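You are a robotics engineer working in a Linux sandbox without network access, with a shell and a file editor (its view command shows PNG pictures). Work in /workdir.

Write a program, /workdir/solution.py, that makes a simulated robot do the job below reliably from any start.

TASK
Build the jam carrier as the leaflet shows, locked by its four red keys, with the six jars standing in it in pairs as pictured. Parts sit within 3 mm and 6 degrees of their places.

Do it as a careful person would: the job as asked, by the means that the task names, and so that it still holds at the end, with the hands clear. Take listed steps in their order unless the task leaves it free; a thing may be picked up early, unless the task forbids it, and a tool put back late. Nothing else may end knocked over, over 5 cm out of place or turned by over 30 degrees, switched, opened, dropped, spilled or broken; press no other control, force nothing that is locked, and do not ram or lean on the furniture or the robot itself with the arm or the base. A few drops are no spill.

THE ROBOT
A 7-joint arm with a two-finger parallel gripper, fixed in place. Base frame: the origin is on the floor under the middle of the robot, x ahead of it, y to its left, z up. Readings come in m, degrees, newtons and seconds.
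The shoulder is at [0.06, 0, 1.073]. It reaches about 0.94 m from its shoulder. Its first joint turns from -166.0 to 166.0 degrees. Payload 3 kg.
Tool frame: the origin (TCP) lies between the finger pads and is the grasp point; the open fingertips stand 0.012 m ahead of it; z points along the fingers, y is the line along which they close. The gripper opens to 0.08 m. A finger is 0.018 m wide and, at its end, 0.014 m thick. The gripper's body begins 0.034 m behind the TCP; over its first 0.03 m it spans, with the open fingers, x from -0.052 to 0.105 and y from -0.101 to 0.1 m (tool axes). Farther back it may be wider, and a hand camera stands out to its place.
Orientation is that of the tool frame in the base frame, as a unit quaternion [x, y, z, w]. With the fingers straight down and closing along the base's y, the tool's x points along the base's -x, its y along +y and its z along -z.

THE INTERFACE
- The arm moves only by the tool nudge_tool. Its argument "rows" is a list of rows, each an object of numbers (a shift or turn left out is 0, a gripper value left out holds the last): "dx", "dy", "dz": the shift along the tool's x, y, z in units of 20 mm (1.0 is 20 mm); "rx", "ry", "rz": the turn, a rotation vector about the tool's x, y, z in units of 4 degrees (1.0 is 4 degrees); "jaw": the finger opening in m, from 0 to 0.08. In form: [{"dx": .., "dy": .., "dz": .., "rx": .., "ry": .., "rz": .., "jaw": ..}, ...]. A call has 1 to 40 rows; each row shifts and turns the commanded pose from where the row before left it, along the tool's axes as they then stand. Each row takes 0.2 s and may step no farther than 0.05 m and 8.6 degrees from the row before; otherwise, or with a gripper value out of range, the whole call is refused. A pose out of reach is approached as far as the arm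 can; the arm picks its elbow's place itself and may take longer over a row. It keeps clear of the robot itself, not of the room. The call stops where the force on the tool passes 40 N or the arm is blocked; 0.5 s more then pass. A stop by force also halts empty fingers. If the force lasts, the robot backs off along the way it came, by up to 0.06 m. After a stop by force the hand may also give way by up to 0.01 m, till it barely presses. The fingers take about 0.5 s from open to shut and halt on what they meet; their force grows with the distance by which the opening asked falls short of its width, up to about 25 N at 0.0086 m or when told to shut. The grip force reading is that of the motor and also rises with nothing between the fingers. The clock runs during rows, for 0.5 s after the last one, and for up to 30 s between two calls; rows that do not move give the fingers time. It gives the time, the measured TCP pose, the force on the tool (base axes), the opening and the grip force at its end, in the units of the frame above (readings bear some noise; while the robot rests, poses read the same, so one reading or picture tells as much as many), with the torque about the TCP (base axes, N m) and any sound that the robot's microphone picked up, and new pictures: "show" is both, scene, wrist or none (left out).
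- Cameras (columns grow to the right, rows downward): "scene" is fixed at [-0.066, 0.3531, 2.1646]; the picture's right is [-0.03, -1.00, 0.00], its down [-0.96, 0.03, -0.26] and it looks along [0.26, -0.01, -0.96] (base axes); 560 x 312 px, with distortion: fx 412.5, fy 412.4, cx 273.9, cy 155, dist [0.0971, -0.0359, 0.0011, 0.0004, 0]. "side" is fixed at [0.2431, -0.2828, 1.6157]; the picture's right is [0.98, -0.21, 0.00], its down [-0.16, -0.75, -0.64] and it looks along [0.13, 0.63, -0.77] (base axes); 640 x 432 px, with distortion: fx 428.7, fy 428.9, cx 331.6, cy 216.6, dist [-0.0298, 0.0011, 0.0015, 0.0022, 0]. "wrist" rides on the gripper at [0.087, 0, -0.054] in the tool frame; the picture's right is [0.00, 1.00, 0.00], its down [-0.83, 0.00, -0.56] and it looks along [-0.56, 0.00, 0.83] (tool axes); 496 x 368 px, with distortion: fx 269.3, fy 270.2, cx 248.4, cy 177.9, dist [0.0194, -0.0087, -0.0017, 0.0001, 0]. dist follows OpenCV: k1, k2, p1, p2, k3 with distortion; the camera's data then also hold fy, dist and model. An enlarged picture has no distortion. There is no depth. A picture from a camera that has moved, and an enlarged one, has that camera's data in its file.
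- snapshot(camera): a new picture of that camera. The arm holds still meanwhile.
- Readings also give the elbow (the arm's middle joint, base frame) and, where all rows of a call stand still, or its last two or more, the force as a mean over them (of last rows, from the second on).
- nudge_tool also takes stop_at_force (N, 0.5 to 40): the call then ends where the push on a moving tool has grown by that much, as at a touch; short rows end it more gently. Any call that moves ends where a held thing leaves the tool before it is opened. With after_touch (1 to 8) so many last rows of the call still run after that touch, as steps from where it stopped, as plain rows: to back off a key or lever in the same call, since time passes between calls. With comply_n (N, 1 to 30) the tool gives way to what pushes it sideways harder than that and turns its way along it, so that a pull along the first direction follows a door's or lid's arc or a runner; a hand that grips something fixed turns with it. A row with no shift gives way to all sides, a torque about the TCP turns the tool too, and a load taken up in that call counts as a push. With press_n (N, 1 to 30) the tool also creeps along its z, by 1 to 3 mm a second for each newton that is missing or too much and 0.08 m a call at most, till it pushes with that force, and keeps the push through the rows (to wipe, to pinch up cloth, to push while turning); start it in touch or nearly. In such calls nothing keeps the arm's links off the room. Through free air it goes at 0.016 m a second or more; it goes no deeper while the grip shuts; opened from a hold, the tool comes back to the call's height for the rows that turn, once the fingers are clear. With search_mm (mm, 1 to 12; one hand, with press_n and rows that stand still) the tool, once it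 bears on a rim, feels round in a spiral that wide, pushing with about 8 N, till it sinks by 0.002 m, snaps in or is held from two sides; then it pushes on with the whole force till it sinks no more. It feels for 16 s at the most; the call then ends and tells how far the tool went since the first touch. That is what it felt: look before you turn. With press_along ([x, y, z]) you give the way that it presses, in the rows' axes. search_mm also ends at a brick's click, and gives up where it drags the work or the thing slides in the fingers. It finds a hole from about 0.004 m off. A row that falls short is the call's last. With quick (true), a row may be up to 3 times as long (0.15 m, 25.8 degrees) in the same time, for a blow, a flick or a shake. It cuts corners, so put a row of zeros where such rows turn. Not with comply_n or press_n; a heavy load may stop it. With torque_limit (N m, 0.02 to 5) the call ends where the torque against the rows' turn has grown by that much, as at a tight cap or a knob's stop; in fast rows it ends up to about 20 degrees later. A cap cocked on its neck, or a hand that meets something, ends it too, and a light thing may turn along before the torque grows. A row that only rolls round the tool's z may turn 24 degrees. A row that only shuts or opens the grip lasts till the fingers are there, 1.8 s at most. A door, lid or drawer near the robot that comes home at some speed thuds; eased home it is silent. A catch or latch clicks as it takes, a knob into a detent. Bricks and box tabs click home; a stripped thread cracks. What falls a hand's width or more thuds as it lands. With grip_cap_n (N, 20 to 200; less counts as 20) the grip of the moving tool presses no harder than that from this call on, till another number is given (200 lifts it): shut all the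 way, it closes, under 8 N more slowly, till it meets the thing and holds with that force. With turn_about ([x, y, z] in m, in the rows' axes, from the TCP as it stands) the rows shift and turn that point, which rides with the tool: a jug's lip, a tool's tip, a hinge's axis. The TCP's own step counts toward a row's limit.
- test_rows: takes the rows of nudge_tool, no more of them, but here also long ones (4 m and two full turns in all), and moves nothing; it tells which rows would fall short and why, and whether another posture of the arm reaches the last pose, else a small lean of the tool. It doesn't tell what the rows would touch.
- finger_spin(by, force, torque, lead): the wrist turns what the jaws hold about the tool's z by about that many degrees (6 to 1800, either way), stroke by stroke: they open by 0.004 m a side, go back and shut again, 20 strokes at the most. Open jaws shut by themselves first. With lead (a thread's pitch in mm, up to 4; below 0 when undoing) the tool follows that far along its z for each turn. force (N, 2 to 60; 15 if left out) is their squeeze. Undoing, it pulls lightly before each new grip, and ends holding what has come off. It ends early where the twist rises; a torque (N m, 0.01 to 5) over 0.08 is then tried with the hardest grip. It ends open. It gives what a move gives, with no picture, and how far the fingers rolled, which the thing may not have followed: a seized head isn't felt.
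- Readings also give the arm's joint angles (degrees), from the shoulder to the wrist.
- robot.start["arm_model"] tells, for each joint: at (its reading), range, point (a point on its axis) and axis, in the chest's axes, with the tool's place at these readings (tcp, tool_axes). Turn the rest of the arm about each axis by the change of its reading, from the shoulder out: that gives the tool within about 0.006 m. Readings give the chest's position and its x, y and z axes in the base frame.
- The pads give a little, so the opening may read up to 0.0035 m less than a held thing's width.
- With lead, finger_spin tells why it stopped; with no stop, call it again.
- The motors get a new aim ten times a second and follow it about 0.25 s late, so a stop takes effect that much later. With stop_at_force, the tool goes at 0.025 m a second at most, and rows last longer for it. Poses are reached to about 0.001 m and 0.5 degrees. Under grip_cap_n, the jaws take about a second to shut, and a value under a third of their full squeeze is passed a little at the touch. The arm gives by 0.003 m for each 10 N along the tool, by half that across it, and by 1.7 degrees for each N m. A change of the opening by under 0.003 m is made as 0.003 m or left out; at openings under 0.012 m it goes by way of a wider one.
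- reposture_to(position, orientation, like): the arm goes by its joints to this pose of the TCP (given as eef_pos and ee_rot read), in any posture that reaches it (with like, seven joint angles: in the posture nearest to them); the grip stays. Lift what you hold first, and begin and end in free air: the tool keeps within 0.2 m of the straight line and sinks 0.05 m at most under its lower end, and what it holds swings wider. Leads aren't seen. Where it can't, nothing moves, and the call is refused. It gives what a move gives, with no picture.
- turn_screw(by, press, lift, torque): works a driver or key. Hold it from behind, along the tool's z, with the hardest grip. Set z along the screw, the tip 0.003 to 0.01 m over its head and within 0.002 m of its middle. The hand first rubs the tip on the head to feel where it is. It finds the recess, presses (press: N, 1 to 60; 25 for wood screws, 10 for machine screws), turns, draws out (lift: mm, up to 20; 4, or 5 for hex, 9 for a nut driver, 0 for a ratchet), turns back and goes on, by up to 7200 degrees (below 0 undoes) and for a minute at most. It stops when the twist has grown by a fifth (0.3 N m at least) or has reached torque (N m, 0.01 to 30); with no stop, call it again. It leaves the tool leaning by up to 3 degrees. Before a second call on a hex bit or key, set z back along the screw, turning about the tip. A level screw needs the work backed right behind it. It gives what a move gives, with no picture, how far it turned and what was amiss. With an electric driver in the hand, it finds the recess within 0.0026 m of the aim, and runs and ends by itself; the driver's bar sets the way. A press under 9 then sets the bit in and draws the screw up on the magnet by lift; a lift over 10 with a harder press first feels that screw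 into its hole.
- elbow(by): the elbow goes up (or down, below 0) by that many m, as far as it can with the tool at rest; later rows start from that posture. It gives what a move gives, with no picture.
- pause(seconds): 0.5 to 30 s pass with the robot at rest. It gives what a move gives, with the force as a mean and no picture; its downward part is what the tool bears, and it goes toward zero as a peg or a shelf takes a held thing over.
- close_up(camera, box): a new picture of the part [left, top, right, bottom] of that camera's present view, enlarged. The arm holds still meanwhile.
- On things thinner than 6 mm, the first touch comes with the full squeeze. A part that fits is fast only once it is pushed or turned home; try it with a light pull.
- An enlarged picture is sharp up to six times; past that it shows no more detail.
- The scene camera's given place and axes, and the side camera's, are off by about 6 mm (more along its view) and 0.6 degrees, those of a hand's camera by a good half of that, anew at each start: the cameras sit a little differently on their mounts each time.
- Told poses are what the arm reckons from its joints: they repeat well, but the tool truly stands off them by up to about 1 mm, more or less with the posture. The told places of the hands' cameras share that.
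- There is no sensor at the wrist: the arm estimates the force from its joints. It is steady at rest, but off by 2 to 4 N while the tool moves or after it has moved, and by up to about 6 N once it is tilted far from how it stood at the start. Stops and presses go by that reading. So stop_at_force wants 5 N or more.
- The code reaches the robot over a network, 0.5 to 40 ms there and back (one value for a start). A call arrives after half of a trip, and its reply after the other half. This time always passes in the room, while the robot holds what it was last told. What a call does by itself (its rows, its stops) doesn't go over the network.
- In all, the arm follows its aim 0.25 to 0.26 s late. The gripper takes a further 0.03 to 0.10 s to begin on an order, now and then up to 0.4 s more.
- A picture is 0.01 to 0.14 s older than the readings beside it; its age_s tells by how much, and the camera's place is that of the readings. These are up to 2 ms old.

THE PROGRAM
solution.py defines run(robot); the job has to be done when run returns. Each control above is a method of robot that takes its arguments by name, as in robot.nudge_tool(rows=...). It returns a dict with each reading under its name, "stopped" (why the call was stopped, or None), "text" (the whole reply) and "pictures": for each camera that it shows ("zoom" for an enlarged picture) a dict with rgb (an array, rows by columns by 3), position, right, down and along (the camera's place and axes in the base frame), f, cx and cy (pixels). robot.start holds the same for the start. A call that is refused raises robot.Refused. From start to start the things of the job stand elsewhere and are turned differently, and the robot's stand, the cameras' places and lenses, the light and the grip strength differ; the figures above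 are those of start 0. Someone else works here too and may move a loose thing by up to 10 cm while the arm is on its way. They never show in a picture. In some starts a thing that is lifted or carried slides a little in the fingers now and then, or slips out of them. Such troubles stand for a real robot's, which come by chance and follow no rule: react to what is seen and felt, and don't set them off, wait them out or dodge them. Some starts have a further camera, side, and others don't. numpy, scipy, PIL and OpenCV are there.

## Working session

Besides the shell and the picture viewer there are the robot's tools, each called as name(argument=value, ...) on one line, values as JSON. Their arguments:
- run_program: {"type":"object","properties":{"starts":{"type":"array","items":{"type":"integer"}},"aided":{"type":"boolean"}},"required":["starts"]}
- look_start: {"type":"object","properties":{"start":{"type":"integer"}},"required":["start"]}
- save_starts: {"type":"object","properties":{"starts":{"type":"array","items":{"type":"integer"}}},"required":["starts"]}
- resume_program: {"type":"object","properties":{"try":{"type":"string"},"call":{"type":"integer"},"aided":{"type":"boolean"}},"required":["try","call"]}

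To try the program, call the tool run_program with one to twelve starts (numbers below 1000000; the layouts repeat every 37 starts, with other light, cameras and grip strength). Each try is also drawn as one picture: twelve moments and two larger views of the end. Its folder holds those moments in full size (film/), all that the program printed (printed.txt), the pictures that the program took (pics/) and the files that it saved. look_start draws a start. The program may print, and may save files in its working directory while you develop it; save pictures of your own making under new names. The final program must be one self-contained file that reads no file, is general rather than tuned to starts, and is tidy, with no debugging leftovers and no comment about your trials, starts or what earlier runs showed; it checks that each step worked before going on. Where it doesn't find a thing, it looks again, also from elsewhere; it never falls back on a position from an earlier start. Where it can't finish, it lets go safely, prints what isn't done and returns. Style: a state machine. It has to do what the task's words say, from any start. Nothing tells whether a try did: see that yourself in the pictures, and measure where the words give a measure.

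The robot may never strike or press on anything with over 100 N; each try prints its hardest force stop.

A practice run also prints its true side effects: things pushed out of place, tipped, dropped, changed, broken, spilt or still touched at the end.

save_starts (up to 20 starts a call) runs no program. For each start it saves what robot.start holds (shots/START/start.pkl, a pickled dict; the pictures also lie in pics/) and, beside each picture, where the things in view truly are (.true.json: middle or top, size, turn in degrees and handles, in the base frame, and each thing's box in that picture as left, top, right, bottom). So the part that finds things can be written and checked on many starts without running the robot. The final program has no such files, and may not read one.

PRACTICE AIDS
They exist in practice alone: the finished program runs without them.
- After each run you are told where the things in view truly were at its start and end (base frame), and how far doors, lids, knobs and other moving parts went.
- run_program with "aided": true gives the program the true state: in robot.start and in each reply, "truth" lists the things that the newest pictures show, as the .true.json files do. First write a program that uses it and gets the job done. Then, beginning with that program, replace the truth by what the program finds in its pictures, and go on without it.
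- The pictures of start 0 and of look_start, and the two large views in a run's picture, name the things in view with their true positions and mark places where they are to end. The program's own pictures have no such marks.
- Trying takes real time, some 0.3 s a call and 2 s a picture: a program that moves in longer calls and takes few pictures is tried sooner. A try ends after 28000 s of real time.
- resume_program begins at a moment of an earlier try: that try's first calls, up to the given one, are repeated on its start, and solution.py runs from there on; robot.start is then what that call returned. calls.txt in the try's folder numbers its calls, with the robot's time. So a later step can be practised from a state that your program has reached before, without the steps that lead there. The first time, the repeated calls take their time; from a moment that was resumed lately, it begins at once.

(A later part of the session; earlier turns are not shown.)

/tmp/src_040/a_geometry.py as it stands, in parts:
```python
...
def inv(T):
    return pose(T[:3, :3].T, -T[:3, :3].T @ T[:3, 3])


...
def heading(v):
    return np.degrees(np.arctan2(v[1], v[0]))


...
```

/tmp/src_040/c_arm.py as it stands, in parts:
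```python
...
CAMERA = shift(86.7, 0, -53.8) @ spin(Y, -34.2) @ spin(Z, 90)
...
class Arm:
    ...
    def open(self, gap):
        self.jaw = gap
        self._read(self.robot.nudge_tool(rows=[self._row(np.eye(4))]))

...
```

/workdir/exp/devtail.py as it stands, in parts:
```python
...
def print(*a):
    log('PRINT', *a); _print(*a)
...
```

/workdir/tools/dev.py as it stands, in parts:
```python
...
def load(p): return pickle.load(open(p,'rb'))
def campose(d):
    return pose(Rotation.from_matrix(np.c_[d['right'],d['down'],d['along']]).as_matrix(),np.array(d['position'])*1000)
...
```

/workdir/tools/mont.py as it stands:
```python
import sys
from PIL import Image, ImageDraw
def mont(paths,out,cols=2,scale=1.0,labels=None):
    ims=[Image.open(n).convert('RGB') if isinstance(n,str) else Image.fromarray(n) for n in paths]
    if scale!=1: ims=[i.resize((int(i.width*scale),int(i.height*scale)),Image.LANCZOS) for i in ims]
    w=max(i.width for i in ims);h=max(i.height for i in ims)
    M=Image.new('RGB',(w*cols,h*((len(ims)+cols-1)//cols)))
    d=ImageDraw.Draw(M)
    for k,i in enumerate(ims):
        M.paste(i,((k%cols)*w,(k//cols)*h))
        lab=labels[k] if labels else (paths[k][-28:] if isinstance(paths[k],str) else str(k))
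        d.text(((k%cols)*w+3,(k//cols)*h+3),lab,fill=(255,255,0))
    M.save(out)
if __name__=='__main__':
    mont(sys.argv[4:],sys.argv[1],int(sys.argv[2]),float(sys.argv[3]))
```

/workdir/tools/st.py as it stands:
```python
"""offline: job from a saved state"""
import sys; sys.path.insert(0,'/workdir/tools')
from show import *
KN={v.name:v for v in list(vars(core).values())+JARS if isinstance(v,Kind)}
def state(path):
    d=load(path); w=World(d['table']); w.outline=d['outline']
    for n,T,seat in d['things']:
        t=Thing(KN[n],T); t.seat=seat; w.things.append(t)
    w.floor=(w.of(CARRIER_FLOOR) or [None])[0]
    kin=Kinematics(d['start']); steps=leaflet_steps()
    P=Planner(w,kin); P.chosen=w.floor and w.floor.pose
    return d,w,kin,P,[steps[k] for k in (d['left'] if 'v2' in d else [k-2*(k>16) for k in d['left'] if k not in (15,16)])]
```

run_program(starts=[69,73,67,75,80])

```text
start 69: the program ran to its end; ended at 1351 s after 971 calls; force stops 0; side effects: none; picture: runs/040_start69/film.png
truly, at the start (base frame, m): carrier floor middle [0.504, 0.597, 0.752], turned -49.0 degrees; carrier end middle [0.325, 0.822, 0.827], turned -63.0 degrees; carrier side middle [0.143, 0.708, 0.771], turned -52.0 degrees; short divider middle [0.036, 0.715, 0.766], turned -52.0 degrees; carrier end middle [0.369, 0.845, 0.827], turned -63.0 degrees; carrier side middle [0.174, 0.732, 0.771], turned -52.0 degrees; short divider middle [0.122, 0.603, 0.766], turned -52.0 degrees; long divider middle [0.111, 0.683, 0.769], turned -52.0 degrees; handle bar middle [0.361, 0.467, 0.748], turned 95.0 degrees; wooden key middle [0.428, 0.35, 0.759], turned 102.0 degrees; wooden key middle [0.508, 0.311, 0.759], turned 6.0 degrees; wooden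 key middle [0.581, 0.155, 0.763], turned -35.0 degrees; wooden key middle [0.664, 0.126, 0.759], turned -1.0 degrees; damson jam jar middle [0.732, 0.341, 0.777], turned 170.0 degrees; damson jam jar middle [0.523, 0.385, 0.777], turned -38.0 degrees; quince jam jar middle [0.716, 0.208, 0.777], turned -36.0 degrees
truly, at the end (base frame, m): carrier floor middle [0.46, 0.559, 0.752], turned -38.0 degrees; carrier end middle [0.535, 0.5, 0.819], turned -128.0 degrees; carrier side middle [0.421, 0.509, 0.787], turned -38.0 degrees; short divider middle [0.485, 0.539, 0.782], turned -131.0 degrees; carrier end middle [0.385, 0.619, 0.819], turned 52.0 degrees; carrier side middle [0.5, 0.61, 0.787], turned 141.0 degrees; short divider middle [0.436, 0.578, 0.782], turned 52.0 degrees; long divider middle [0.461, 0.559, 0.779], turned 142.0 degrees; handle bar middle [0.678, 0.272, 0.75], turned 153.0 degrees; wooden key middle [0.545, 0.491, 0.763], turned 142.0 degrees; wooden key middle [0.375, 0.627, 0.763], turned 142.0 degrees; wooden key middle [0.581, 0.155, 0.763], turned -35.0 degrees; wooden key middle [0.664, 0.126, 0.759], turned -1.0 degrees; damson jam jar middle [0.49, 0.496, 0.801], turned -12.0 degrees; damson jam jar middle [0.529, 0.546, 0.801], turned -43.0 degrees; quince jam jar middle [0.484, 0.583, 0.801], turned -46.0 degrees
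Stopped because the bar has not stayed where it was put. Not done: key, key, bar

start 73: the program ran to its end; ended at 1293 s after 906 calls; force stops 1, the hardest at 43 N; side effects: none; picture: runs/040_start73/film.png
truly, at the start (base frame, m): carrier floor middle [0.358, 0.519, 0.752], turned 145.0 degrees; carrier end middle [0.187, 0.735, 0.827], turned -30.0 degrees; carrier side middle [0.057, 0.64, 0.771], turned -47.0 degrees; short divider middle [-0.05, 0.638, 0.766], turned -47.0 degrees; carrier end middle [0.212, 0.779, 0.827], turned -30.0 degrees; carrier side middle [0.087, 0.668, 0.771], turned -47.0 degrees; short divider middle [0.047, 0.534, 0.766], turned -47.0 degrees; long divider middle [0.028, 0.613, 0.769], turned -47.0 degrees; handle bar middle [0.413, 0.319, 0.748], turned -128.0 degrees; wooden key middle [0.364, 0.165, 0.748], turned -52.0 degrees; wooden key middle [0.442, 0.173, 0.763], turned -48.0 degrees; wooden key middle [0.476, 0.136, 0.763], turned -48.0 degrees; wooden key middle [0.473, 0.265, 0.759], turned 163.0 degrees; damson jam jar middle [0.611, 0.293, 0.777], turned -33.0 degrees; damson jam jar middle [0.526, 0.328, 0.777], turned 54.0 degrees; quince jam jar middle [0.697, 0.187, 0.777], turned -147.0 degrees
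truly, at the end (base frame, m): carrier floor middle [0.424, 0.558, 0.752], turned 155.0 degrees; carrier end middle [0.337, 0.598, 0.82], turned -115.0 degrees; carrier side middle [0.451, 0.617, 0.787], turned 155.0 degrees; short divider middle [0.396, 0.571, 0.782], turned -117.0 degrees; carrier end middle [0.51, 0.519, 0.82], turned -115.0 degrees; carrier side middle [0.396, 0.5, 0.787], turned -25.0 degrees; short divider middle [0.451, 0.546, 0.782], turned 65.0 degrees; long divider middle [0.423, 0.558, 0.779], turned -25.0 degrees; handle bar middle [0.423, 0.559, 0.876], turned -25.0 degrees; wooden key middle [0.324, 0.604, 0.763], turned -25.0 degrees; wooden key middle [0.522, 0.513, 0.883], turned -25.0 degrees; wooden key middle [0.522, 0.513, 0.763], turned -25.0 degrees; wooden key middle [0.325, 0.604, 0.883], turned -25.0 degrees; damson jam jar middle [0.381, 0.613, 0.801], turned 5.0 degrees; damson jam jar middle [0.355, 0.556, 0.801], turned -98.0 degrees; quince jam jar middle [0.437, 0.588, 0.801], turned 30.0 degrees

start 67: the program ran to its end; ended at 1109 s after 827 calls; force stops 0; side effects: none; picture: runs/040_start67/film.png
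truly, at the start (base frame, m): carrier floor middle [0.459, 0.46, 0.752], turned 129.0 degrees; carrier end middle [0.358, 0.758, 0.827], turned -43.0 degrees; carrier side middle [0.151, 0.625, 0.771], turned -53.0 degrees; short divider middle [0.044, 0.634, 0.766], turned -53.0 degrees; carrier end middle [0.392, 0.795, 0.827], turned -43.0 degrees; carrier side middle [0.183, 0.649, 0.771], turned -53.0 degrees; short divider middle [0.13, 0.52, 0.766], turned -53.0 degrees; long divider middle [0.119, 0.601, 0.769], turned -53.0 degrees; handle bar middle [0.326, 0.382, 0.748], turned 134.0 degrees; wooden key middle [0.495, 0.237, 0.759], turned 172.0 degrees; wooden key middle [0.674, 0.246, 0.759], turned 136.0 degrees; wooden key middle [0.552, 0.186, 0.748], turned 130.0 degrees; wooden key middle [0.728, 0.035, 0.759], turned -108.0 degrees; damson jam jar middle [0.746, 0.391, 0.777], turned -56.0 degrees; damson jam jar middle [0.545, 0.276, 0.777], turned -58.0 degrees; quince jam jar middle [0.711, 0.296, 0.777], turned -57.0 degrees
truly, at the end (base frame, m): carrier floor middle [0.499, 0.521, 0.752], turned 140.0 degrees; carrier end middle [0.571, 0.459, 0.82], turned -130.0 degrees; carrier side middle [0.457, 0.472, 0.787], turned -40.0 degrees; short divider middle [0.521, 0.501, 0.782], turned 48.0 degrees; carrier end middle [0.426, 0.582, 0.82], turned -130.0 degrees; carrier side middle [0.54, 0.57, 0.787], turned 140.0 degrees; short divider middle [0.475, 0.54, 0.782], turned 49.0 degrees; long divider middle [0.498, 0.521, 0.779], turned 140.0 degrees; handle bar middle [0.498, 0.522, 0.876], turned 140.0 degrees; wooden key middle [0.415, 0.593, 0.883], turned -40.0 degrees; wooden key middle [0.581, 0.451, 0.883], turned -40.0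 degrees; wooden key middle [0.415, 0.591, 0.763], turned -40.0 degrees; wooden key middle [0.582, 0.45, 0.763], turned -40.0 degrees; damson jam jar middle [0.525, 0.457, 0.801], turned -123.0 degrees; damson jam jar middle [0.566, 0.505, 0.801], turned -110.0 degrees; quince jam jar middle [0.477, 0.496, 0.801], turned -63.0 degrees

start 75: the program ran to its end; ended at 980 s after 712 calls; force stops 0; side effects: none; picture: runs/040_start75/film.png
truly, at the start (base frame, m): carrier floor middle [0.364, 0.428, 0.752], turned -38.0 degrees; carrier end middle [0.329, 0.677, 0.827], turned -42.0 degrees; carrier side middle [0.13, 0.69, 0.771], turned -46.0 degrees; short divider middle [0.024, 0.685, 0.766], turned -46.0 degrees; carrier end middle [0.362, 0.715, 0.827], turned -42.0 degrees; carrier side middle [0.159, 0.717, 0.771], turned -46.0 degrees; short divider middle [0.122, 0.583, 0.766], turned -46.0 degrees; long divider middle [0.102, 0.662, 0.769], turned -46.0 degrees; handle bar middle [0.653, 0.523, 0.748], turned -51.0 degrees; wooden key middle [0.504, 0.215, 0.763], turned -50.0 degrees; wooden key middle [0.614, 0.233, 0.759], turned -150.0 degrees; wooden key middle [0.569, 0.139, 0.763], turned -50.0 degrees; wooden key middle [0.602, 0.1, 0.763], turned -50.0 degrees; damson jam jar middle [0.843, 0.406, 0.777], turned 149.0 degrees; damson jam jar middle [0.562, 0.478, 0.777], turned -145.0 degrees; quince jam jar middle [0.762, 0.252, 0.777], turned -162.0 degrees
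truly, at the end (base frame, m): carrier floor middle [0.445, 0.427, 0.752], turned -36.0 degrees; carrier end middle [0.367, 0.482, 0.82], turned 54.0 degrees; carrier side middle [0.482, 0.479, 0.787], turned 144.0 degrees; short divider middle [0.42, 0.445, 0.782], turned 54.0 degrees; carrier end middle [0.522, 0.371, 0.819], turned 54.0 degrees; carrier side middle [0.407, 0.375, 0.787], turned -36.0 degrees; short divider middle [0.47, 0.409, 0.782], turned 54.0 degrees; long divider middle [0.445, 0.427, 0.779], turned -36.0 degrees; handle bar middle [0.444, 0.427, 0.876], turned -36.0 degrees; wooden key middle [0.533, 0.364, 0.882], turned -36.0 degrees; wooden key middle [0.357, 0.491, 0.763], turned -36.0 degrees; wooden key middle [0.533, 0.363, 0.763], turned -36.0 degrees; wooden key middle [0.356, 0.491, 0.883], turned -36.0 degrees; damson jam jar middle [0.416, 0.488, 0.801], turned -57.0 degrees; damson jam jar middle [0.375, 0.438, 0.801], turned -163.0 degrees; quince jam jar middle [0.465, 0.453, 0.801], turned 176.0 degrees

start 80: the program ran to its end; ended at 992 s after 724 calls; force stops 0; side effects: none; picture: runs/040_start80/film.png
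truly, at the start (base frame, m): carrier floor middle [0.304, 0.483, 0.752], turned -42.0 degrees; carrier end middle [0.173, 0.718, 0.827], turned -27.0 degrees; carrier side middle [0.02, 0.598, 0.771], turned -49.0 degrees; short divider middle [-0.087, 0.6, 0.766], turned -49.0 degrees; carrier end middle [0.197, 0.763, 0.827], turned -27.0 degrees; carrier side middle [0.05, 0.624, 0.771], turned -49.0 degrees; short divider middle [0.005, 0.492, 0.766], turned -49.0 degrees; long divider middle [-0.01, 0.572, 0.769], turned -49.0 degrees; handle bar middle [0.216, 0.359, 0.748], turned 115.0 degrees; wooden key middle [0.397, 0.246, 0.762], turned -53.0 degrees; wooden key middle [0.485, 0.224, 0.759], turned 30.0 degrees; wooden key middle [0.448, 0.132, 0.763], turned -53.0 degrees; wooden key middle [0.642, 0.105, 0.759], turned 80.0 degrees; damson jam jar middle [0.72, 0.401, 0.777], turned -89.0 degrees; damson jam jar middle [0.494, 0.338, 0.777], turned 84.0 degrees; quince jam jar middle [0.673, 0.281, 0.777], turned 116.0 degrees
truly, at the end (base frame, m): carrier floor middle [0.381, 0.52, 0.752], turned -22.0 degrees; carrier end middle [0.469, 0.484, 0.819], turned -112.0 degrees; carrier side middle [0.357, 0.461, 0.787], turned -22.0 degrees; short divider middle [0.409, 0.509, 0.782], turned -113.0 degrees; carrier end middle [0.292, 0.556, 0.819], turned 68.0 degrees; carrier side middle [0.405, 0.58, 0.787], turned 158.0 degrees; short divider middle [0.352, 0.532, 0.782], turned -112.0 degrees; long divider middle [0.38, 0.52, 0.779], turned 158.0 degrees; handle bar middle [0.381, 0.52, 0.875], turned 158.0 degrees; wooden key middle [0.28, 0.561, 0.882], turned -22.0 degrees; wooden key middle [0.482, 0.479, 0.882], turned 158.0 degrees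; wooden key middle [0.482, 0.479, 0.763], turned -22.0 degrees; wooden key middle [0.28, 0.562, 0.763], turned -22.0 degrees; damson jam jar middle [0.425, 0.468, 0.801], turned 144.0 degrees; damson jam jar middle [0.449, 0.526, 0.801], turned 15.0 degrees; quince jam jar middle [0.368, 0.489, 0.801], turned 114.0 degrees
```

View /workdir/runs/040_start69/film.png

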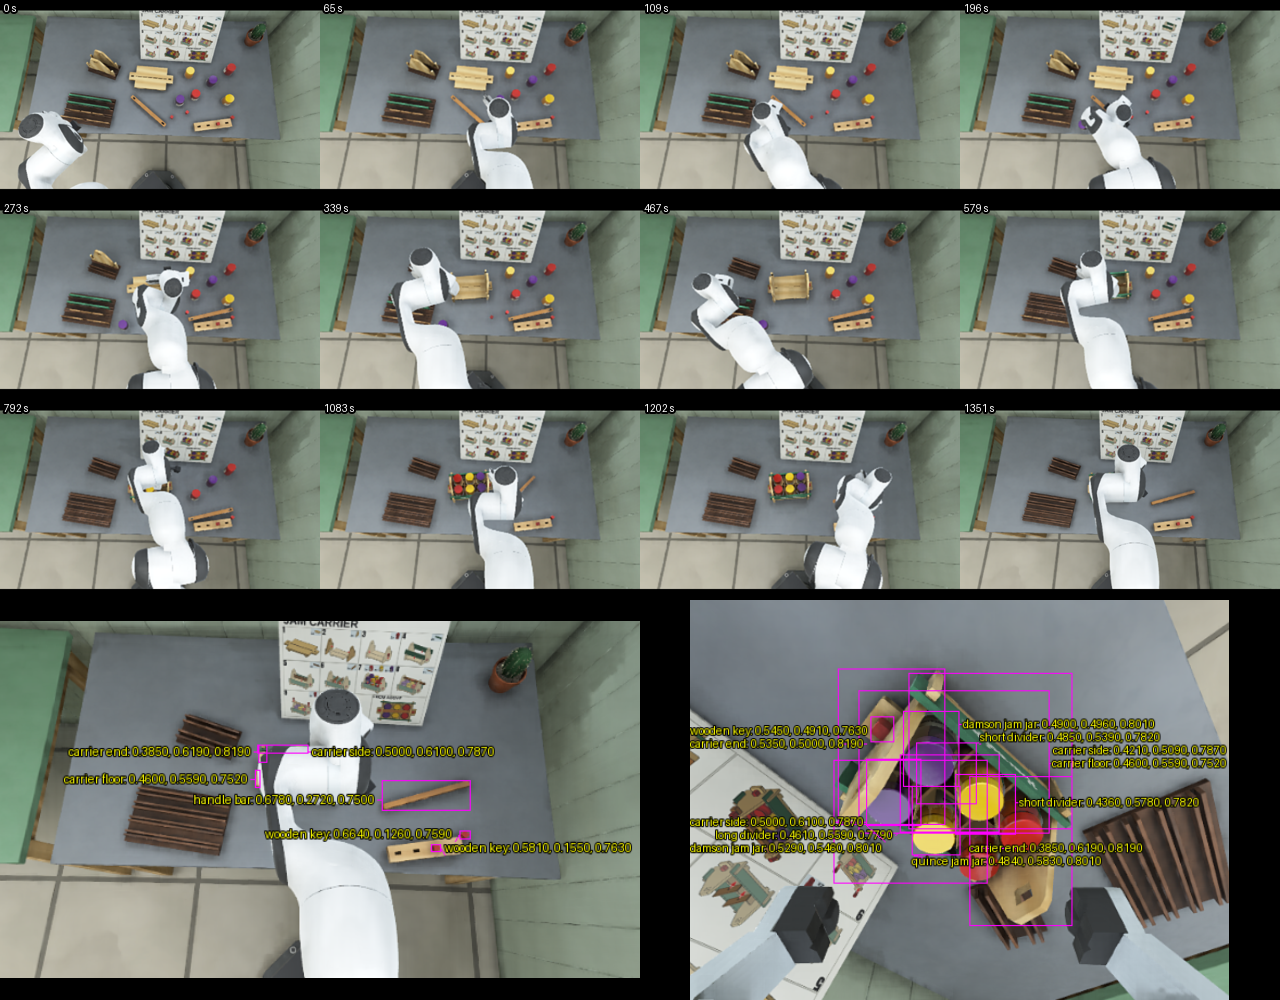

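```bash
cd /workdir; cat > /tmp/trace.py <<'EOF'
import sys,json,glob,os; sys.path.insert(0,'/workdir/tools')
from st import *
np.set_printoptions(precision=0,suppress=True,linewidth=220)
d=sys.argv[1]; a,b=int(sys.argv[2]),int(sys.argv[3])
T={int(l.split()[0]):l.split()[1] for l in open(d+'/calls.txt') if l.split()[0].isdigit()}
for f in sorted(glob.glob(d+'/pics/*.json')):
    n=int(os.path.basename(f).split('_')[0])
    if a<=n<=b:
        t=campose(json.load(open(f)))@inv(CAMERA); print(n,T.get(n),os.path.basename(f)[4:8],t[:3,3],'z',(t[:3,2]*100),'yaw %.0f'%heading(t[:3,0]))
EOF
python /tmp/trace.py runs/040_start69 680 971; grep -v "nudge_tool$\|snapshot$\|close_up$\|reposture_to$" runs/040_start73/calls.txt | head; ls runs/040_start73
```

```text
680 936.6 wris [374. 566. 997.] z [   0.   -0. -100.] yaw -136
682 937.8 wris [445. 542. 996.] z [  -0.   -0. -100.] yaw -81
684 940.6 wris [853. 318. 914.] z [ 34.  15. -93.] yaw 23
685 942.6 zoom [853. 318. 914.] z [ 34.  15. -93.] yaw 23
687 947.4 zoom [857. 318. 848.] z [ 34.  15. -93.] yaw 23
693 956.4 zoom [857. 318. 847.] z [ 34.  15. -93.] yaw 23
697 963.9 zoom [394. 571. 937.] z [-14.  36. -92.] yaw 111
699 965.3 zoom [393. 572. 894.] z [-14.  35. -93.] yaw 111
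706 973.3 zoom [393. 571. 863.] z [-14.  35. -93.] yaw 111
710 977.5 wris [316. 545. 997.] z [  -1.   -0. -100.] yaw -160
712 980.3 wris [407. 493. 996.] z [  -0.   -0. -100.] yaw -80
714 982.3 wris [595. 216. 874.] z [   0.   -0. -100.] yaw -120
715 986.2 wris [595. 216. 875.] z [   0.   -0. -100.] yaw -120
717 989.1 wris [596. 216. 809.] z [   0.   -0. -100.] yaw -120
727 1003.3 wris [ 455.  333. 1022.] z [  -3.    0. -100.] yaw 171
729 1005.7 wris [ 541.  193. 1023.] z [  -1.   -4. -100.] yaw -109
731 1008.7 wris [ 571.  307. 1050.] z [-35. -21. -91.] yaw -149
733 1013.9 zoom [439. 335. 974.] z [ 14.  -2. -99.] yaw 171
735 1015.2 zoom [534. 174. 973.] z [  5.  13. -99.] yaw -109
738 1018.8 wris [361. 533. 986.] z [   0.   -0. -100.] yaw -166
740 1023.6 wris [469. 456. 986.] z [  -0.    0. -100.] yaw -86
742 1024.5 wris [564. 323. 857.] z [ 26. -16. -95.] yaw 147
743 1028.5 zoom [564. 323. 857.] z [ 26. -16. -95.] yaw 147
745 1030.5 wris [564. 323. 792.] z [ 26. -16. -95.] yaw 147
756 1047.7 wris [479. 328. 985.] z [  -3.    1. -100.] yaw 171
758 1049.0 wris [547. 213. 984.] z [  -2.   -3. -100.] yaw -109
760 1051.6 wris [ 577.  310. 1005.] z [-35. -21. -91.] yaw -149
762 1054.6 zoom [422. 320. 976.] z [ 13.  -2. -99.] yaw 170
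764 1056.0 zoom [517. 159. 976.] z [  5.  13. -99.] yaw -110
766 1057.3 wris [362. 532. 987.] z [  -0.   -0. -100.] yaw -166
768 1059.9 wris [469. 456. 986.] z [  -0.   -0. -100.] yaw -86
770 1064.3 wris [541. 312. 859.] z [  -0.    1. -100.] yaw -30
771 1065.7 zoom [541. 312. 859.] z [  -0.    1. -100.] yaw -30
773 1066.8 wris [541. 312. 794.] z [   0.    0. -100.] yaw -31
778 1074.0 wris [541. 311. 794.] z [   0.    0. -100.] yaw -31
780 1077.0 wris [606. 341. 805.] z [  -1.    0. -100.] yaw -180
787 1085.7 wris [605. 370. 798.] z [  -2.   -0. -100.] yaw 180
792 1098.3 wris [599. 351. 858.] z [-31.  -1. -95.] yaw 2
793 1098.3 zoom [599. 351. 858.] z [-31.  -1. -95.] yaw 2
798 1102.3 wris [361. 534. 986.] z [  -0.   -0. -100.] yaw -166
800 1105.3 wris [469. 456. 986.] z [  -0.   -0. -100.] yaw -86
802 1106.5 wris [607. 351. 860.] z [   0.   -0. -100.] yaw -178
803 1106.5 zoom [607. 351. 860.] z [   0.   -0. -100.] yaw -178
805 1109.4 wris [604. 351. 795.] z [   1.    0. -100.] yaw -178
810 1116.1 wris [605. 350. 795.] z [   0.   -0. -100.] yaw -178
812 1118.6 wris [680. 340. 805.] z [  -2.    0. -100.] yaw 180
819 1130.3 wris [681. 368. 799.] z [  -1.   -0. -100.] yaw 180
826 1140.2 wris [ 525.  377. 1023.] z [  -4.    1. -100.] yaw 171
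828 1145.0 wris [ 610.  238. 1022.] z [  -1.   -4. -100.] yaw -109
830 1146.4 wris [ 640.  351. 1050.] z [-35. -21. -91.] yaw -149
833 1148.8 zoom [507. 371. 976.] z [ 13.  -2. -99.] yaw 170
835 1151.8 zoom [603. 209. 975.] z [  4.  13. -99.] yaw -109
837 1155.9 wris [360. 533. 985.] z [  -0.   -0. -100.] yaw -166
839 1158.5 wris [469. 456. 986.] z [  -0.   -0. -100.] yaw -86
841 1164.4 wris [681. 349. 859.] z [  -0.    0. -100.] yaw -178
842 1165.5 zoom [681. 349. 859.] z [  -1.    0. -100.] yaw -178
844 1168.3 wris [680. 348. 794.] z [   1.   -0. -100.] yaw -178
849 1175.7 wris [680. 348. 794.] z [   0.    0. -100.] yaw -178
851 1178.5 wris [730. 315. 805.] z [  -2.    0. -100.] yaw 180
858 1193.3 wris [730. 342. 799.] z [  -1.    0. -100.] yaw 180
864 1200.1 wris [600. 355. 984.] z [  -4.    1. -100.] yaw 168
866 1202.3 wris [662. 237. 986.] z [  -2.   -3. -100.] yaw -112
868 1203.5 zoom [561. 355. 975.] z [ 13.  -3. -99.] yaw 167
870 1206.2 zoom [644. 188. 975.] z [  5.  12. -99.] yaw -113
872 1210.6 wris [362. 534. 986.] z [  -0.   -1. -100.] yaw -166
875 1212.9 wris [469. 456. 986.] z [  -0.    0. -100.] yaw -86
877 1215.8 wris [732. 323. 858.] z [  -0.    0. -100.] yaw -178
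878 1218.2 zoom [732. 323. 858.] z [  -0.    0. -100.] yaw -178
880 1219.1 wris [731. 323. 794.] z [  -0.    0. -100.] yaw -178
885 1228.6 wris [731. 323. 794.] z [  -0.    0. -100.] yaw -178
892 1240.4 wris [625. 311. 946.] z [  -4.    1. -100.] yaw 164
894 1244.3 wris [667. 217. 947.] z [  -1.   -3. -100.] yaw -116
896 1244.4 wris [702. 291. 961.] z [-24. -33. -91.] yaw -126
898 1245.6 zoom [559. 327. 974.] z [ 13.  -4. -99.] yaw 164
900 1248.4 zoom [637. 156. 975.] z [  6.  13. -99.] yaw -115
902 1251.2 wris [361. 533. 986.] z [   0.   -0. -100.] yaw -166
904 1257.2 wris [469. 456. 986.] z [   0.   -1. -100.] yaw -86
906 1258.5 wris [710. 259. 858.] z [   1.    0. -100.] yaw 111
907 1260.2 zoom [710. 259. 858.] z [   1.    0. -100.] yaw 111
909 1262.0 wris [710. 260. 794.] z [   1.    0. -100.] yaw 111
914 1269.4 wris [709. 261. 794.] z [   1.    0. -100.] yaw 111
917 1273.4 wris [702. 250. 806.] z [   0.   -0. -100.] yaw 150
924 1282.6 wris [714. 274. 799.] z [  -1.    0. -100.] yaw 150
930 1292.1 wris [ 563.  314. 1023.] z [  -3.    1. -100.] yaw 164
932 1294.9 wris [ 630.  165. 1022.] z [  -2.   -3. -100.] yaw -116
934 1299.0 wris [ 673.  274. 1050.] z [-38. -17. -91.] yaw -156
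936 1300.3 zoom [540. 311. 974.] z [ 13.  -4. -99.] yaw 164
939 1303.0 zoom [616. 139. 975.] z [  6.  13. -99.] yaw -116
941 1306.0 wris [360. 534. 986.] z [  -0.   -1. -100.] yaw -166
943 1312.0 wris [470. 456. 986.] z [  -0.   -1. -100.] yaw -85
945 1313.2 wris [655. 286. 857.] z [  -0.    1. -100.] yaw -28
946 1314.9 zoom [655. 285. 856.] z [   0.    1. -100.] yaw -28
948 1316.8 wris [655. 286. 794.] z [   0.    1. -100.] yaw -28
953 1324.2 wris [654. 287. 793.] z [   1.    0. -100.] yaw -28
955 1327.0 wris [726. 225. 803.] z [  -2.    1. -100.] yaw 150
963 1337.5 wris [742. 248. 798.] z [  -2.    1. -100.] yaw 150
969 1348.3 wris [612. 289. 984.] z [  -3.    1. -100.] yaw 162
971 1350.8 wris [661. 165. 984.] z [  -2.   -3. -100.] yaw -118
calls.txt
film
film.png
pics
printed.txt
solution.py
```

```bash
cd /workdir && P=runs/040_start69/pics; python tools/mont.py pics/m.png 4 0.75 $P/717_*.png $P/727_*.png $P/745_*.png $P/756_*.png $P/778_*.png $P/780_*.png $P/787_*.png $P/792_*.png $P/917_*.png $P/924_*.png $P/955_*.png $P/963_*.png; sed -n '715,730p;743,757p;778,793p' runs/040_start69/calls.txt | tr '\n' ';'; grep -l "== roll_over" runs/*/log.txt; grep -h -A9 "== roll_over" runs/0[23]*/log.txt | cut -c1-160 | head -70
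```

```text
715 986.2 s nudge_tool;716 986.3 s close_up;717 989.1 s nudge_tool;718 989.1 s close_up;719 994.2 s nudge_tool;720 994.2 s snapshot;721 997.9 s nudge_tool;722 997.9 s snapshot;723 1001.9 s nudge_tool;724 1001.9 s snapshot;725 1002.0 s close_up;726 1003.2 s nudge_tool;727 1003.3 s snapshot;728 1004.1 s nudge_tool;729 1005.7 s nudge_tool;730 1006.6 s nudge_tool;743 1028.5 s reposture_to;744 1030.5 s reposture_to;745 1030.5 s snapshot;746 1030.5 s close_up;747 1032.2 s nudge_tool;748 1033.5 s nudge_tool;749 1038.8 s nudge_tool;750 1039.9 s nudge_tool;751 1039.9 s snapshot;752 1042.7 s nudge_tool;753 1042.7 s snapshot;754 1047.7 s nudge_tool;755 1047.7 s snapshot;756 1047.7 s close_up;757 1049.0 s nudge_tool;778 1074.0 s nudge_tool;779 1074.0 s snapshot;780 1077.0 s nudge_tool;781 1077.0 s snapshot;782 1079.0 s nudge_tool;783 1079.1 s snapshot;784 1082.9 s nudge_tool;785 1082.9 s close_up;786 1085.7 s nudge_tool;787 1085.7 s close_up;788 1089.9 s nudge_tool;789 1089.9 s snapshot;790 1093.5 s nudge_tool;791 1093.5 s snapshot;792 1098.3 s nudge_tool;793 1098.3 s snapshot;
```

View /workdir/pics/m.png

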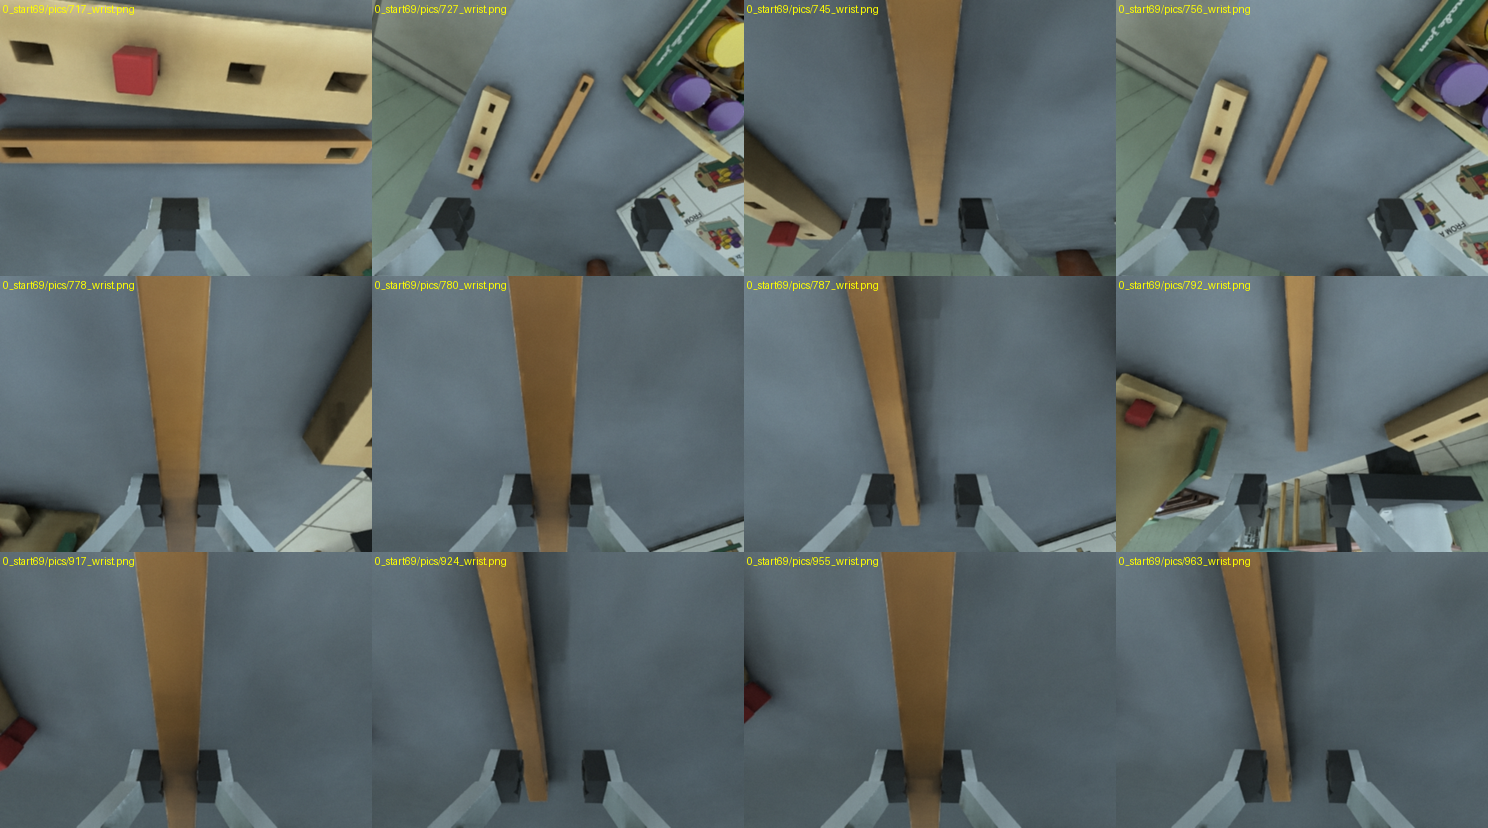

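```bash
cd /workdir && cat exp/x_tip.py | head -30; python /tmp/trace.py runs/040_start73 1 910 | awk '{ $3=""; print }' | tr -s ' ' | sed 's/\. / /g; s/\.\]/]/g; s/\[ /[/g' | awk '{printf "%s | ", $0; if (NR%3==0) print ""}' | cut -c1-200
```

```text
# ---- development only: tip jars over to test the recoveries
_inj = dict(rng=None, done=set())
_carry0 = Job.carry
def _carry1(self):
    if _inj['rng'] is None: _inj['rng'] = np.random.default_rng(int(abs(self.arm.mount[:3, 3]).sum() * 1000))
    rng, m, arm = _inj['rng'], self.move, self.arm; key = len(self.steps)
    if m.step and m.thing.kind in JARS and key not in _inj['done']:
        _inj['done'].add(key)
        if rng.random() < 0.5:
            obs = self.world.obstacles(m.thing); load = (JAR, self.held)
            for k in range(200):
                T = shifted(arm.aim, rng.uniform(25, 60) * Z + rng.normal(size=3) * (25, 25, 0)) @ spin(Z, rng.uniform(-40, 40)) @ spin(Y, rng.choice([-1, 1]) * rng.uniform(40, 55))
                if self.arm.kinematics.solve([T])[1][0] > 10 and obs.clearance(T, 80, load) > 8:
                    self.go(shifted(arm.aim, 50 * Z)); self.travel(T, T); arm.open(70); arm.open(0)
                    log('   INJECT', m.thing.kind.name, 'tipped'); raise Trouble('let go on purpose')
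    return _carry0(self)
_carry1.__name__ = 'carry'
Job.carry = _carry1
2 4.2 [-33 460 1165] z [5 -24 -97] yaw -79 | 5 9.7 [169 599 1166] z [-4 -24 -97] yaw -100 | 7 11.8 [300 380 1164] z [-13 -20 -97] yaw -122 | 
9 13.9 [556 353 1164] z [-20 -14 -97] yaw -145 | 12 18.2 [515 110 1164] z [-24 -5 -97] yaw -167 | 14 21.0 [271 536 1033] z [-17 3 -98] yaw 170 | 
17 58.8 [298 419 1023] z [-4 -6 -100] yaw -120 | 19 61.7 [413 453 1033] z [11 -13 -98] yaw -50 | 22 66.2 [347 169 911] z [-24 5 -97] yaw 168 | 
24 69.0 [357 151 911] z [-9 -23 -97] yaw -111 | 27 86.8 [397 276 905] z [13 -2 -99] yaw 173 | 29 88.9 [450 194 905] z [4 13 -99] yaw -107 | 
32 92.9 [567 462 913] z [0 1 -100] yaw -148 | 33 94.8 [567 462 913] z [0 1 -100] yaw -148 | 35 97.8 [566 463 848] z [0 1 -100] yaw -148 | 
41 103.4 [566 463 847] z [1 1 -100] yaw -148 | 43 108.4 [249 365 857] z [-0 -0 -100] yaw -170 | 49 112.1 [250 364 836] z [-0 0 -100] yaw -170 | 
53 119.5 [449 457 860] z [-0 0 -100] yaw 145 | 54 119.5 [449 457 860] z [0 0 -100] yaw 145 | 56 122.5 [449 456 795] z [0 0 -100] yaw 145 | 
65 132.0 [520 513 785] z [1 -0 -100] yaw 155 | 69 137.4 [342 536 952] z [-0 -0 -100] yaw -163 | 72 141.8 [430 480 952] z [-0 -1 -100] yaw -83 | 
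74 142.5 [187 735 1001] z [-0 -0 -100] yaw -29 | 75 143.9 [187 735 1001] z [-0 -0 -100] yaw -29 | 77 146.7 [186 735 936] z [-0 -0 -100] yaw -29 | 
83 151.0 [186 735 936] z [-1 1 -100] yaw -29 | 88 155.9 [291 620 938] z [0 1 -100] yaw -115 | 94 162.7 [292 621 892] z [1 0 -100] yaw -115 | 
98 169.0 [312 610 892] z [1 0 -100] yaw -115 | 100 169.9 [338 599 892] z [1 0 -100] yaw -115 | 103 174.4 [338 598 917] z [1 0 -100] yaw -115 | 
108 180.3 [264 564 1015] z [-1 0 -100] yaw -155 | 110 182.3 [359 521 1015] z [-0 -0 -100] yaw -75 | 113 186.5 [210 779 1000] z [-14 8 -99] yaw 151 | 
114 187.6 [210 779 1000] z [-15 8 -99] yaw 151 | 116 190.6 [211 778 936] z [-15 9 -98] yaw 151 | 121 195.7 [211 779 936] z [-15 9 -98] yaw 151 | 
137 214.0 [552 497 936] z [8 17 -98] yaw 65 | 143 223.0 [552 497 892] z [8 17 -98] yaw 65 | 147 226.5 [531 507 892] z [8 18 -98] yaw 65 | 
149 228.7 [505 519 892] z [8 17 -98] yaw 65 | 152 232.0 [505 519 917] z [8 17 -98] yaw 65 | 158 238.1 [427 507 1015] z [-0 0 -100] yaw -170 | 
160 242.7 [505 439 1015] z [0 -0 -100] yaw -91 | 162 245.5 [355 161 862] z [-14 -10 -98] yaw -146 | 163 245.5 [356 161 862] z [-14 -10 -98] yaw -146 | 
165 250.6 [356 161 797] z [-14 -10 -98] yaw -146 | 171 255.5 [357 161 797] z [-14 -9 -99] yaw -146 | 174 259.1 [621 32 807] z [-8 -14 -99] yaw -120 | 
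179 263.9 [620 33 787] z [-10 -17 -98] yaw -120 | 184 269.8 [564 85 895] z [12 -8 -99] yaw 144 | 186 272.1 [570 -12 895] z [10 10 -99] yaw -136 | 
188 274.2 [616 24 859] z [37 65 -67] yaw 61 | 189 275.2 [616 24 859] z [37 65 -67] yaw 61 | 192 276.4 [616 23 794] z [37 65 -67] yaw 61 | 
197 284.4 [616 25 795] z [36 65 -67] yaw 62 | 215 304.1 [307 613 826] z [63 -29 -72] yaw 155 | 217 307.1 [306 613 809] z [63 -29 -72] yaw 155 | 
225 314.0 [315 608 812] z [60 -28 -75] yaw 155 | 232 323.9 [287 589 970] z [-19 -9 -98] yaw -153 | 234 326.2 [310 525 958] z [0 -0 -100] yaw -98 | 
237 332.1 [481 130 882] z [-41 46 -79] yaw -47 | 238 334.9 [481 129 882] z [-41 46 -79] yaw -48 | 240 339.1 [481 129 818] z [-41 46 -79] yaw -48 | 
245 342.9 [481 130 818] z [-41 45 -79] yaw -48 | 250 348.6 [538 506 826] z [-58 27 -77] yaw -24 | 252 350.0 [538 506 809] z [-59 27 -76] yaw -24 | 
260 360.0 [529 510 812] z [-56 26 -79] yaw -24 | 265 368.3 [444 501 958] z [-0 0 -100] yaw -172 | 268 370.8 [521 431 959] z [-0 -0 -100] yaw -92 | 
270 371.9 [35 592 945] z [-2 -6 -100] yaw -112 | 272 374.8 [78 616 886] z [-1 -0 -100] yaw -47 | 273 378.2 [78 616 886] z [-1 -0 -100] yaw -47 | 
275 378.9 [78 617 822] z [-1 -0 -100] yaw -47 | 280 382.8 [78 616 821] z [0 0 -100] yaw -47 | 285 388.3 [420 632 902] z [-1 -0 -100] yaw 155 | 
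287 392.4 [420 632 857] z [0 0 -100] yaw 155 | 289 393.5 [419 631 837] z [1 -0 -100] yaw 155 | 293 396.0 [419 632 802] z [0 -1 -100] yaw 155 | 
296 403.2 [419 631 827] z [1 -1 -100] yaw 155 | 300 405.7 [372 593 982] z [-0 -0 -100] yaw -162 | 303 412.2 [460 537 981] z [-0 0 -100] yaw -82 | 
306 415.0 [65 620 945] z [-3 -7 -100] yaw -112 | 308 418.6 [106 644 886] z [-1 -0 -100] yaw -46 | 309 421.0 [107 644 886] z [-1 -0 -100] yaw -46 | 
311 421.0 [107 644 821] z [0 -0 -100] yaw -47 | 316 425.8 [107 644 822] z [-0 0 -100] yaw -47 | 320 432.0 [425 488 902] z [-0 0 -100] yaw -25 | 
323 435.9 [425 488 858] z [-1 1 -100] yaw -25 | 325 437.2 [424 488 838] z [-1 1 -100] yaw -25 | 329 443.1 [424 487 803] z [-0 0 -100] yaw -25 | 
332 445.4 [424 487 828] z [-0 0 -100] yaw -25 | 336 453.1 [317 479 983] z [-0 -0 -100] yaw -164 | 338 457.0 [404 421 982] z [-0 0 -100] yaw -83 | 
341 458.9 [5 564 943] z [-2 -7 -100] yaw -112 | 343 460.4 [9 631 883] z [-1 -0 -100] yaw -47 | 344 460.4 [9 631 883] z [-1 -0 -100] yaw -47 | 
346 463.0 [8 631 819] z [0 0 -100] yaw -47 | 351 468.2 [9 631 819] z [0 0 -100] yaw -47 | 355 472.3 [397 560 894] z [2 0 -100] yaw -1 | 
357 475.1 [400 569 813] z [2 -0 -100] yaw -25 | 362 482.6 [398 570 795] z [1 -1 -100] yaw -25 | 365 485.3 [399 570 820] z [1 -1 -100] yaw -25 | 
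369 488.4 [345 535 974] z [-0 -0 -100] yaw -163 | 371 494.3 [432 478 974] z [-0 -0 -100] yaw -83 | 373 498.5 [26 488 940] z [-2 -7 -100] yaw -113 | 
375 499.6 [17 564 887] z [42 -45 -79] yaw -47 | 376 500.9 [17 564 887] z [42 -45 -79] yaw -47 | 378 501.9 [18 565 824] z [42 -45 -79] yaw -47 | 
384 509.6 [16 563 823] z [43 -44 -79] yaw -47 | 401 528.9 [432 508 911] z [27 57 -78] yaw 65 | 403 530.7 [432 508 863] z [26 57 -78] yaw 65 | 
410 537.5 [432 510 813] z [26 57 -78] yaw 65 | 413 544.7 [432 510 839] z [26 57 -78] yaw 65 | 418 551.6 [371 526 977] z [-0 0 -100] yaw -165 | 
420 552.5 [453 507 990] z [2 -20 -98] yaw -85 | 422 557.1 [-57 625 947] z [-11 -26 -96] yaw -112 | 425 559.0 [-25 610 887] z [-49 53 -69] yaw 133 | 
426 561.8 [-25 610 887] z [-49 53 -69] yaw 133 | 429 566.8 [-26 610 822] z [-49 52 -70] yaw 133 | 434 570.5 [-27 610 823] z [-49 53 -70] yaw 133 | 
445 586.3 [377 537 913] z [30 65 -69] yaw 65 | 447 590.9 [378 537 863] z [31 65 -70] yaw 65 | 454 601.7 [378 537 813] z [30 65 -70] yaw 65 | 
457 607.6 [377 537 837] z [30 65 -70] yaw 65 | 463 615.0 [317 545 977] z [-0 0 -100] yaw -160 | 465 617.4 [400 535 990] z [4 -21 -98] yaw -80 | 
467 618.8 [249 364 913] z [1 0 -100] yaw -40 | 468 618.8 [249 363 912] z [1 0 -100] yaw -40 | 470 622.6 [249 365 848] z [1 0 -100] yaw -40 | 
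481 633.6 [154 325 984] z [-3 -1 -100] yaw -158 | 483 638.5 [271 263 986] z [1 -4 -100] yaw -77 | 485 640.0 [247 360 1005] z [-18 -36 -91] yaw -118 | 
487 640.9 [189 338 960] z [-4 -1 -100] yaw -158 | 489 643.9 [263 300 960] z [1 -3 -100] yaw -77 | 491 645.8 [324 528 987] z [-1 -0 -100] yaw -163 | 
493 652.4 [435 456 987] z [-0 0 -100] yaw -83 | 495 653.8 [250 363 912] z [1 1 -100] yaw -158 | 496 655.1 [250 363 912] z [1 1 -100] yaw -158 | 
498 658.9 [249 364 847] z [1 1 -100] yaw -158 | 504 667.1 [249 363 847] z [1 1 -100] yaw -158 | 506 669.6 [408 530 935] z [-1 0 -100] yaw 175 | 
508 672.6 [408 530 893] z [-1 1 -100] yaw 175 | 515 680.0 [407 530 861] z [-1 0 -100] yaw 175 | 519 685.3 [330 507 996] z [-0 -0 -100] yaw -163 | 
521 688.1 [417 449 996] z [-0 -0 -100] yaw -83 | 523 690.8 [696 189 912] z [-13 -4 -99] yaw -162 | 524 692.1 [696 188 913] z [-13 -4 -99] yaw -162 | 
526 694.4 [696 189 848] z [-13 -4 -99] yaw -162 | 532 728.9 [696 188 848] z [-12 -4 -99] yaw -162 | 534 731.7 [434 588 937] z [15 4 -99] yaw 15 | 
536 756.6 [435 588 894] z [14 4 -99] yaw 15 | 543 771.6 [436 588 862] z [14 3 -99] yaw 15 | 548 777.5 [358 564 996] z [-0 0 -100] yaw -163 | 
550 778.8 [447 508 997] z [0 -0 -100] yaw -82 | 552 782.3 [524 329 914] z [-9 -11 -99] yaw -133 | 553 783.5 [524 329 914] z [-9 -11 -99] yaw -132 | 
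556 787.5 [525 329 847] z [-10 -10 -99] yaw -132 | 561 791.2 [524 329 848] z [-10 -10 -99] yaw -132 | 569 824.0 [318 358 985] z [-4 -1 -100] yaw -174 | 
571 826.6 [413 265 985] z [-0 -3 -100] yaw -94 | 573 830.2 [418 365 1006] z [-29 -29 -91] yaw -135 | 576 836.5 [416 328 935] z [14 -1 -99] yaw 175 | 
578 837.8 [487 228 934] z [3 13 -99] yaw -105 | 580 840.4 [324 529 986] z [-0 0 -100] yaw -163 | 582 841.8 [435 457 987] z [0 0 -100] yaw -83 | 
585 847.5 [499 328 872] z [1 -0 -100] yaw 148 | 586 847.5 [499 329 872] z [1 -1 -100] yaw 148 | 588 848.8 [501 327 806] z [-1 1 -100] yaw 149 | 
593 855.0 [501 326 808] z [-3 1 -100] yaw 149 | 596 858.9 [292 377 818] z [-1 -2 -100] yaw -120 | 601 864.1 [292 377 797] z [-2 -2 -100] yaw -120 | 
605 869.1 [209 360 934] z [13 4 -99] yaw -162 | 607 894.5 [313 296 934] z [-2 14 -99] yaw -81 | 611 902.8 [305 397 870] z [-27 -13 -96] yaw 63 | 
612 902.8 [305 397 870] z [-27 -13 -96] yaw 63 | 614 905.6 [303 393 804] z [-26 -13 -96] yaw 63 | 619 911.2 [303 393 806] z [-27 -13 -95] yaw 63 | 
622 915.3 [271 368 832] z [74 -62 -24] yaw -39 | 627 921.4 [271 366 811] z [74 -62 -25] yaw -40 | 631 926.3 [274 364 912] z [5 -13 -99] yaw -70 | 
632 927.2 [274 364 912] z [5 -13 -99] yaw -70 | 634 929.8 [274 365 848] z [5 -13 -99] yaw -70 | 639 935.4 [275 364 847] z [4 -13 -99] yaw -70 | 
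646 945.8 [253 410 946] z [-3 -1 -100] yaw -162 | 649 948.2 [341 356 946] z [0 -4 -100] yaw -82 | 651 951.8 [330 438 961] z [-21 -35 -91] yaw -122 | 
653 953.6 [222 383 945] z [13 4 -99] yaw -161 | 655 958.4 [326 319 946] z [-2 13 -99] yaw -81 | 658 959.8 [323 529 987] z [-0 0 -100] yaw -163 | 
660 964.2 [435 456 987] z [0 -0 -100] yaw -83 | 662 966.0 [313 414 913] z [-10 -9 -99] yaw -137 | 663 966.9 [313 414 913] z [-10 -9 -99] yaw -137 | 
665 968.3 [314 414 848] z [-10 -9 -99] yaw -136 | 671 974.2 [313 414 849] z [-10 -9 -99] yaw -136 | 674 980.4 [353 556 937] z [-12 9 -99] yaw 145 | 
676 981.7 [353 556 895] z [-11 8 -99] yaw 145 | 683 991.8 [354 556 867] z [-12 8 -99] yaw 145 | 687 994.5 [317 541 1010] z [-20 -8 -98] yaw -157 | 
689 998.1 [371 476 998] z [-0 -0 -100] yaw -77 | 691 1000.3 [611 294 913] z [-11 7 -99] yaw 147 | 692 1001.6 [611 294 913] z [-11 7 -99] yaw 147 | 
694 1002.5 [611 295 848] z [-11 7 -99] yaw 147 | 699 1011.1 [610 294 847] z [-11 7 -99] yaw 147 | 703 1019.0 [382 613 939] z [-15 -1 -99] yaw -175 | 
705 1019.9 [381 613 894] z [-14 -1 -99] yaw -175 | 713 1033.5 [380 614 862] z [-14 -1 -99] yaw -175 | 717 1038.1 [354 585 1010] z [-15 -15 -98] yaw -132 | 
719 1039.9 [398 535 997] z [0 0 -100] yaw -77 | 721 1041.3 [559 231 912] z [12 7 -99] yaw 28 | 722 1042.2 [559 230 912] z [12 7 -99] yaw 27 | 
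724 1047.0 [558 230 847] z [12 7 -99] yaw 27 | 729 1055.4 [559 230 847] z [12 6 -99] yaw 27 | 732 1056.7 [463 505 937] z [15 -3 -99] yaw -15 | 
734 1059.3 [464 505 894] z [14 -3 -99] yaw -15 | 741 1074.3 [463 504 863] z [14 -3 -99] yaw -15 | 745 1079.2 [384 489 997] z [0 0 -100] yaw -169 | 
747 1083.2 [466 423 997] z [0 -0 -100] yaw -89 | 750 1086.0 [679 349 912] z [-10 10 -99] yaw 133 | 751 1089.6 [679 349 912] z [-10 10 -99] yaw 133 | 
753 1091.1 [679 349 847] z [-10 10 -99] yaw 133 | 758 1098.8 [679 348 847] z [-9 9 -99] yaw 133 | 761 1101.1 [490 563 938] z [9 -11 -99] yaw -55 | 
763 1103.7 [491 563 894] z [8 -12 -99] yaw -55 | 770 1112.5 [491 563 863] z [8 -12 -99] yaw -55 | 774 1118.0 [412 545 997] z [-0 -0 -100] yaw -168 | 
776 1120.2 [460 488 997] z [-0 -0 -100] yaw -112 | 778 1123.7 [424 338 858] z [-18 -26 -95] yaw 52 | 779 1124.9 [424 337 858] z [-18 -25 -95] yaw 52 | 
781 1125.6 [426 337 793] z [-18 -25 -95] yaw 52 | 792 1147.3 [309 318 985] z [-4 -0 -100] yaw -178 | 794 1150.5 [399 218 985] z [-0 -3 -100] yaw -98 | 
796 1151.6 [410 318 1006] z [-30 -27 -91] yaw -138 | 798 1154.4 [267 315 974] z [14 1 -99] yaw -178 | 800 1159.5 [394 176 974] z [1 14 -99] yaw -98 | 
803 1160.8 [323 528 987] z [-0 0 -100] yaw -163 | 805 1163.5 [435 456 987] z [-0 0 -100] yaw -83 | 807 1165.3 [426 337 858] z [-18 -25 -95] yaw 52 | 
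808 1167.7 [426 337 858] z [-18 -25 -95] yaw 52 | 810 1168.8 [425 336 793] z [-18 -25 -95] yaw 52 | 815 1184.2 [426 337 793] z [-18 -25 -95] yaw 52 | 
842 1215.6 [184 669 911] z [28 -12 -95] yaw 155 | 844 1222.8 [183 670 885] z [28 -13 -95] yaw 155 | 849 1227.3 [218 654 886] z [28 -13 -95] yaw 155 | 
853 1231.2 [318 607 911] z [28 -12 -95] yaw 155 | 858 1238.3 [263 564 1071] z [-0 -0 -100] yaw -155 | 860 1239.6 [357 520 1070] z [-0 -0 -100] yaw -75 | 
862 1242.2 [401 570 984] z [-2 1 -100] yaw 155 | 863 1243.1 [401 570 983] z [-2 1 -100] yaw 155 | 865 1245.1 [401 570 919] z [-2 1 -100] yaw 155 | 
871 1252.4 [443 549 885] z [-1 0 -100] yaw 156 | 881 1270.2 [485 530 911] z [0 0 -100] yaw 156 | 885 1274.1 [343 535 1071] z [-0 0 -100] yaw -163 | 
887 1279.3 [431 479 1071] z [-0 -0 -100] yaw -83 | 890 1287.7 [476 264 875] z [1 0 -100] yaw -17 | 891 1287.7 [476 264 875] z [1 0 -100] yaw -17 | 
893 1290.1 [476 263 810] z [0 1 -100] yaw -17 | 898 None [476 264 810] z [-1 0 -100] yaw -17 | 902 None [315 609 946] z [3 -2 -100] yaw 155 | 
904 None [314 608 927] z [0 0 -100] yaw 155 | 
```

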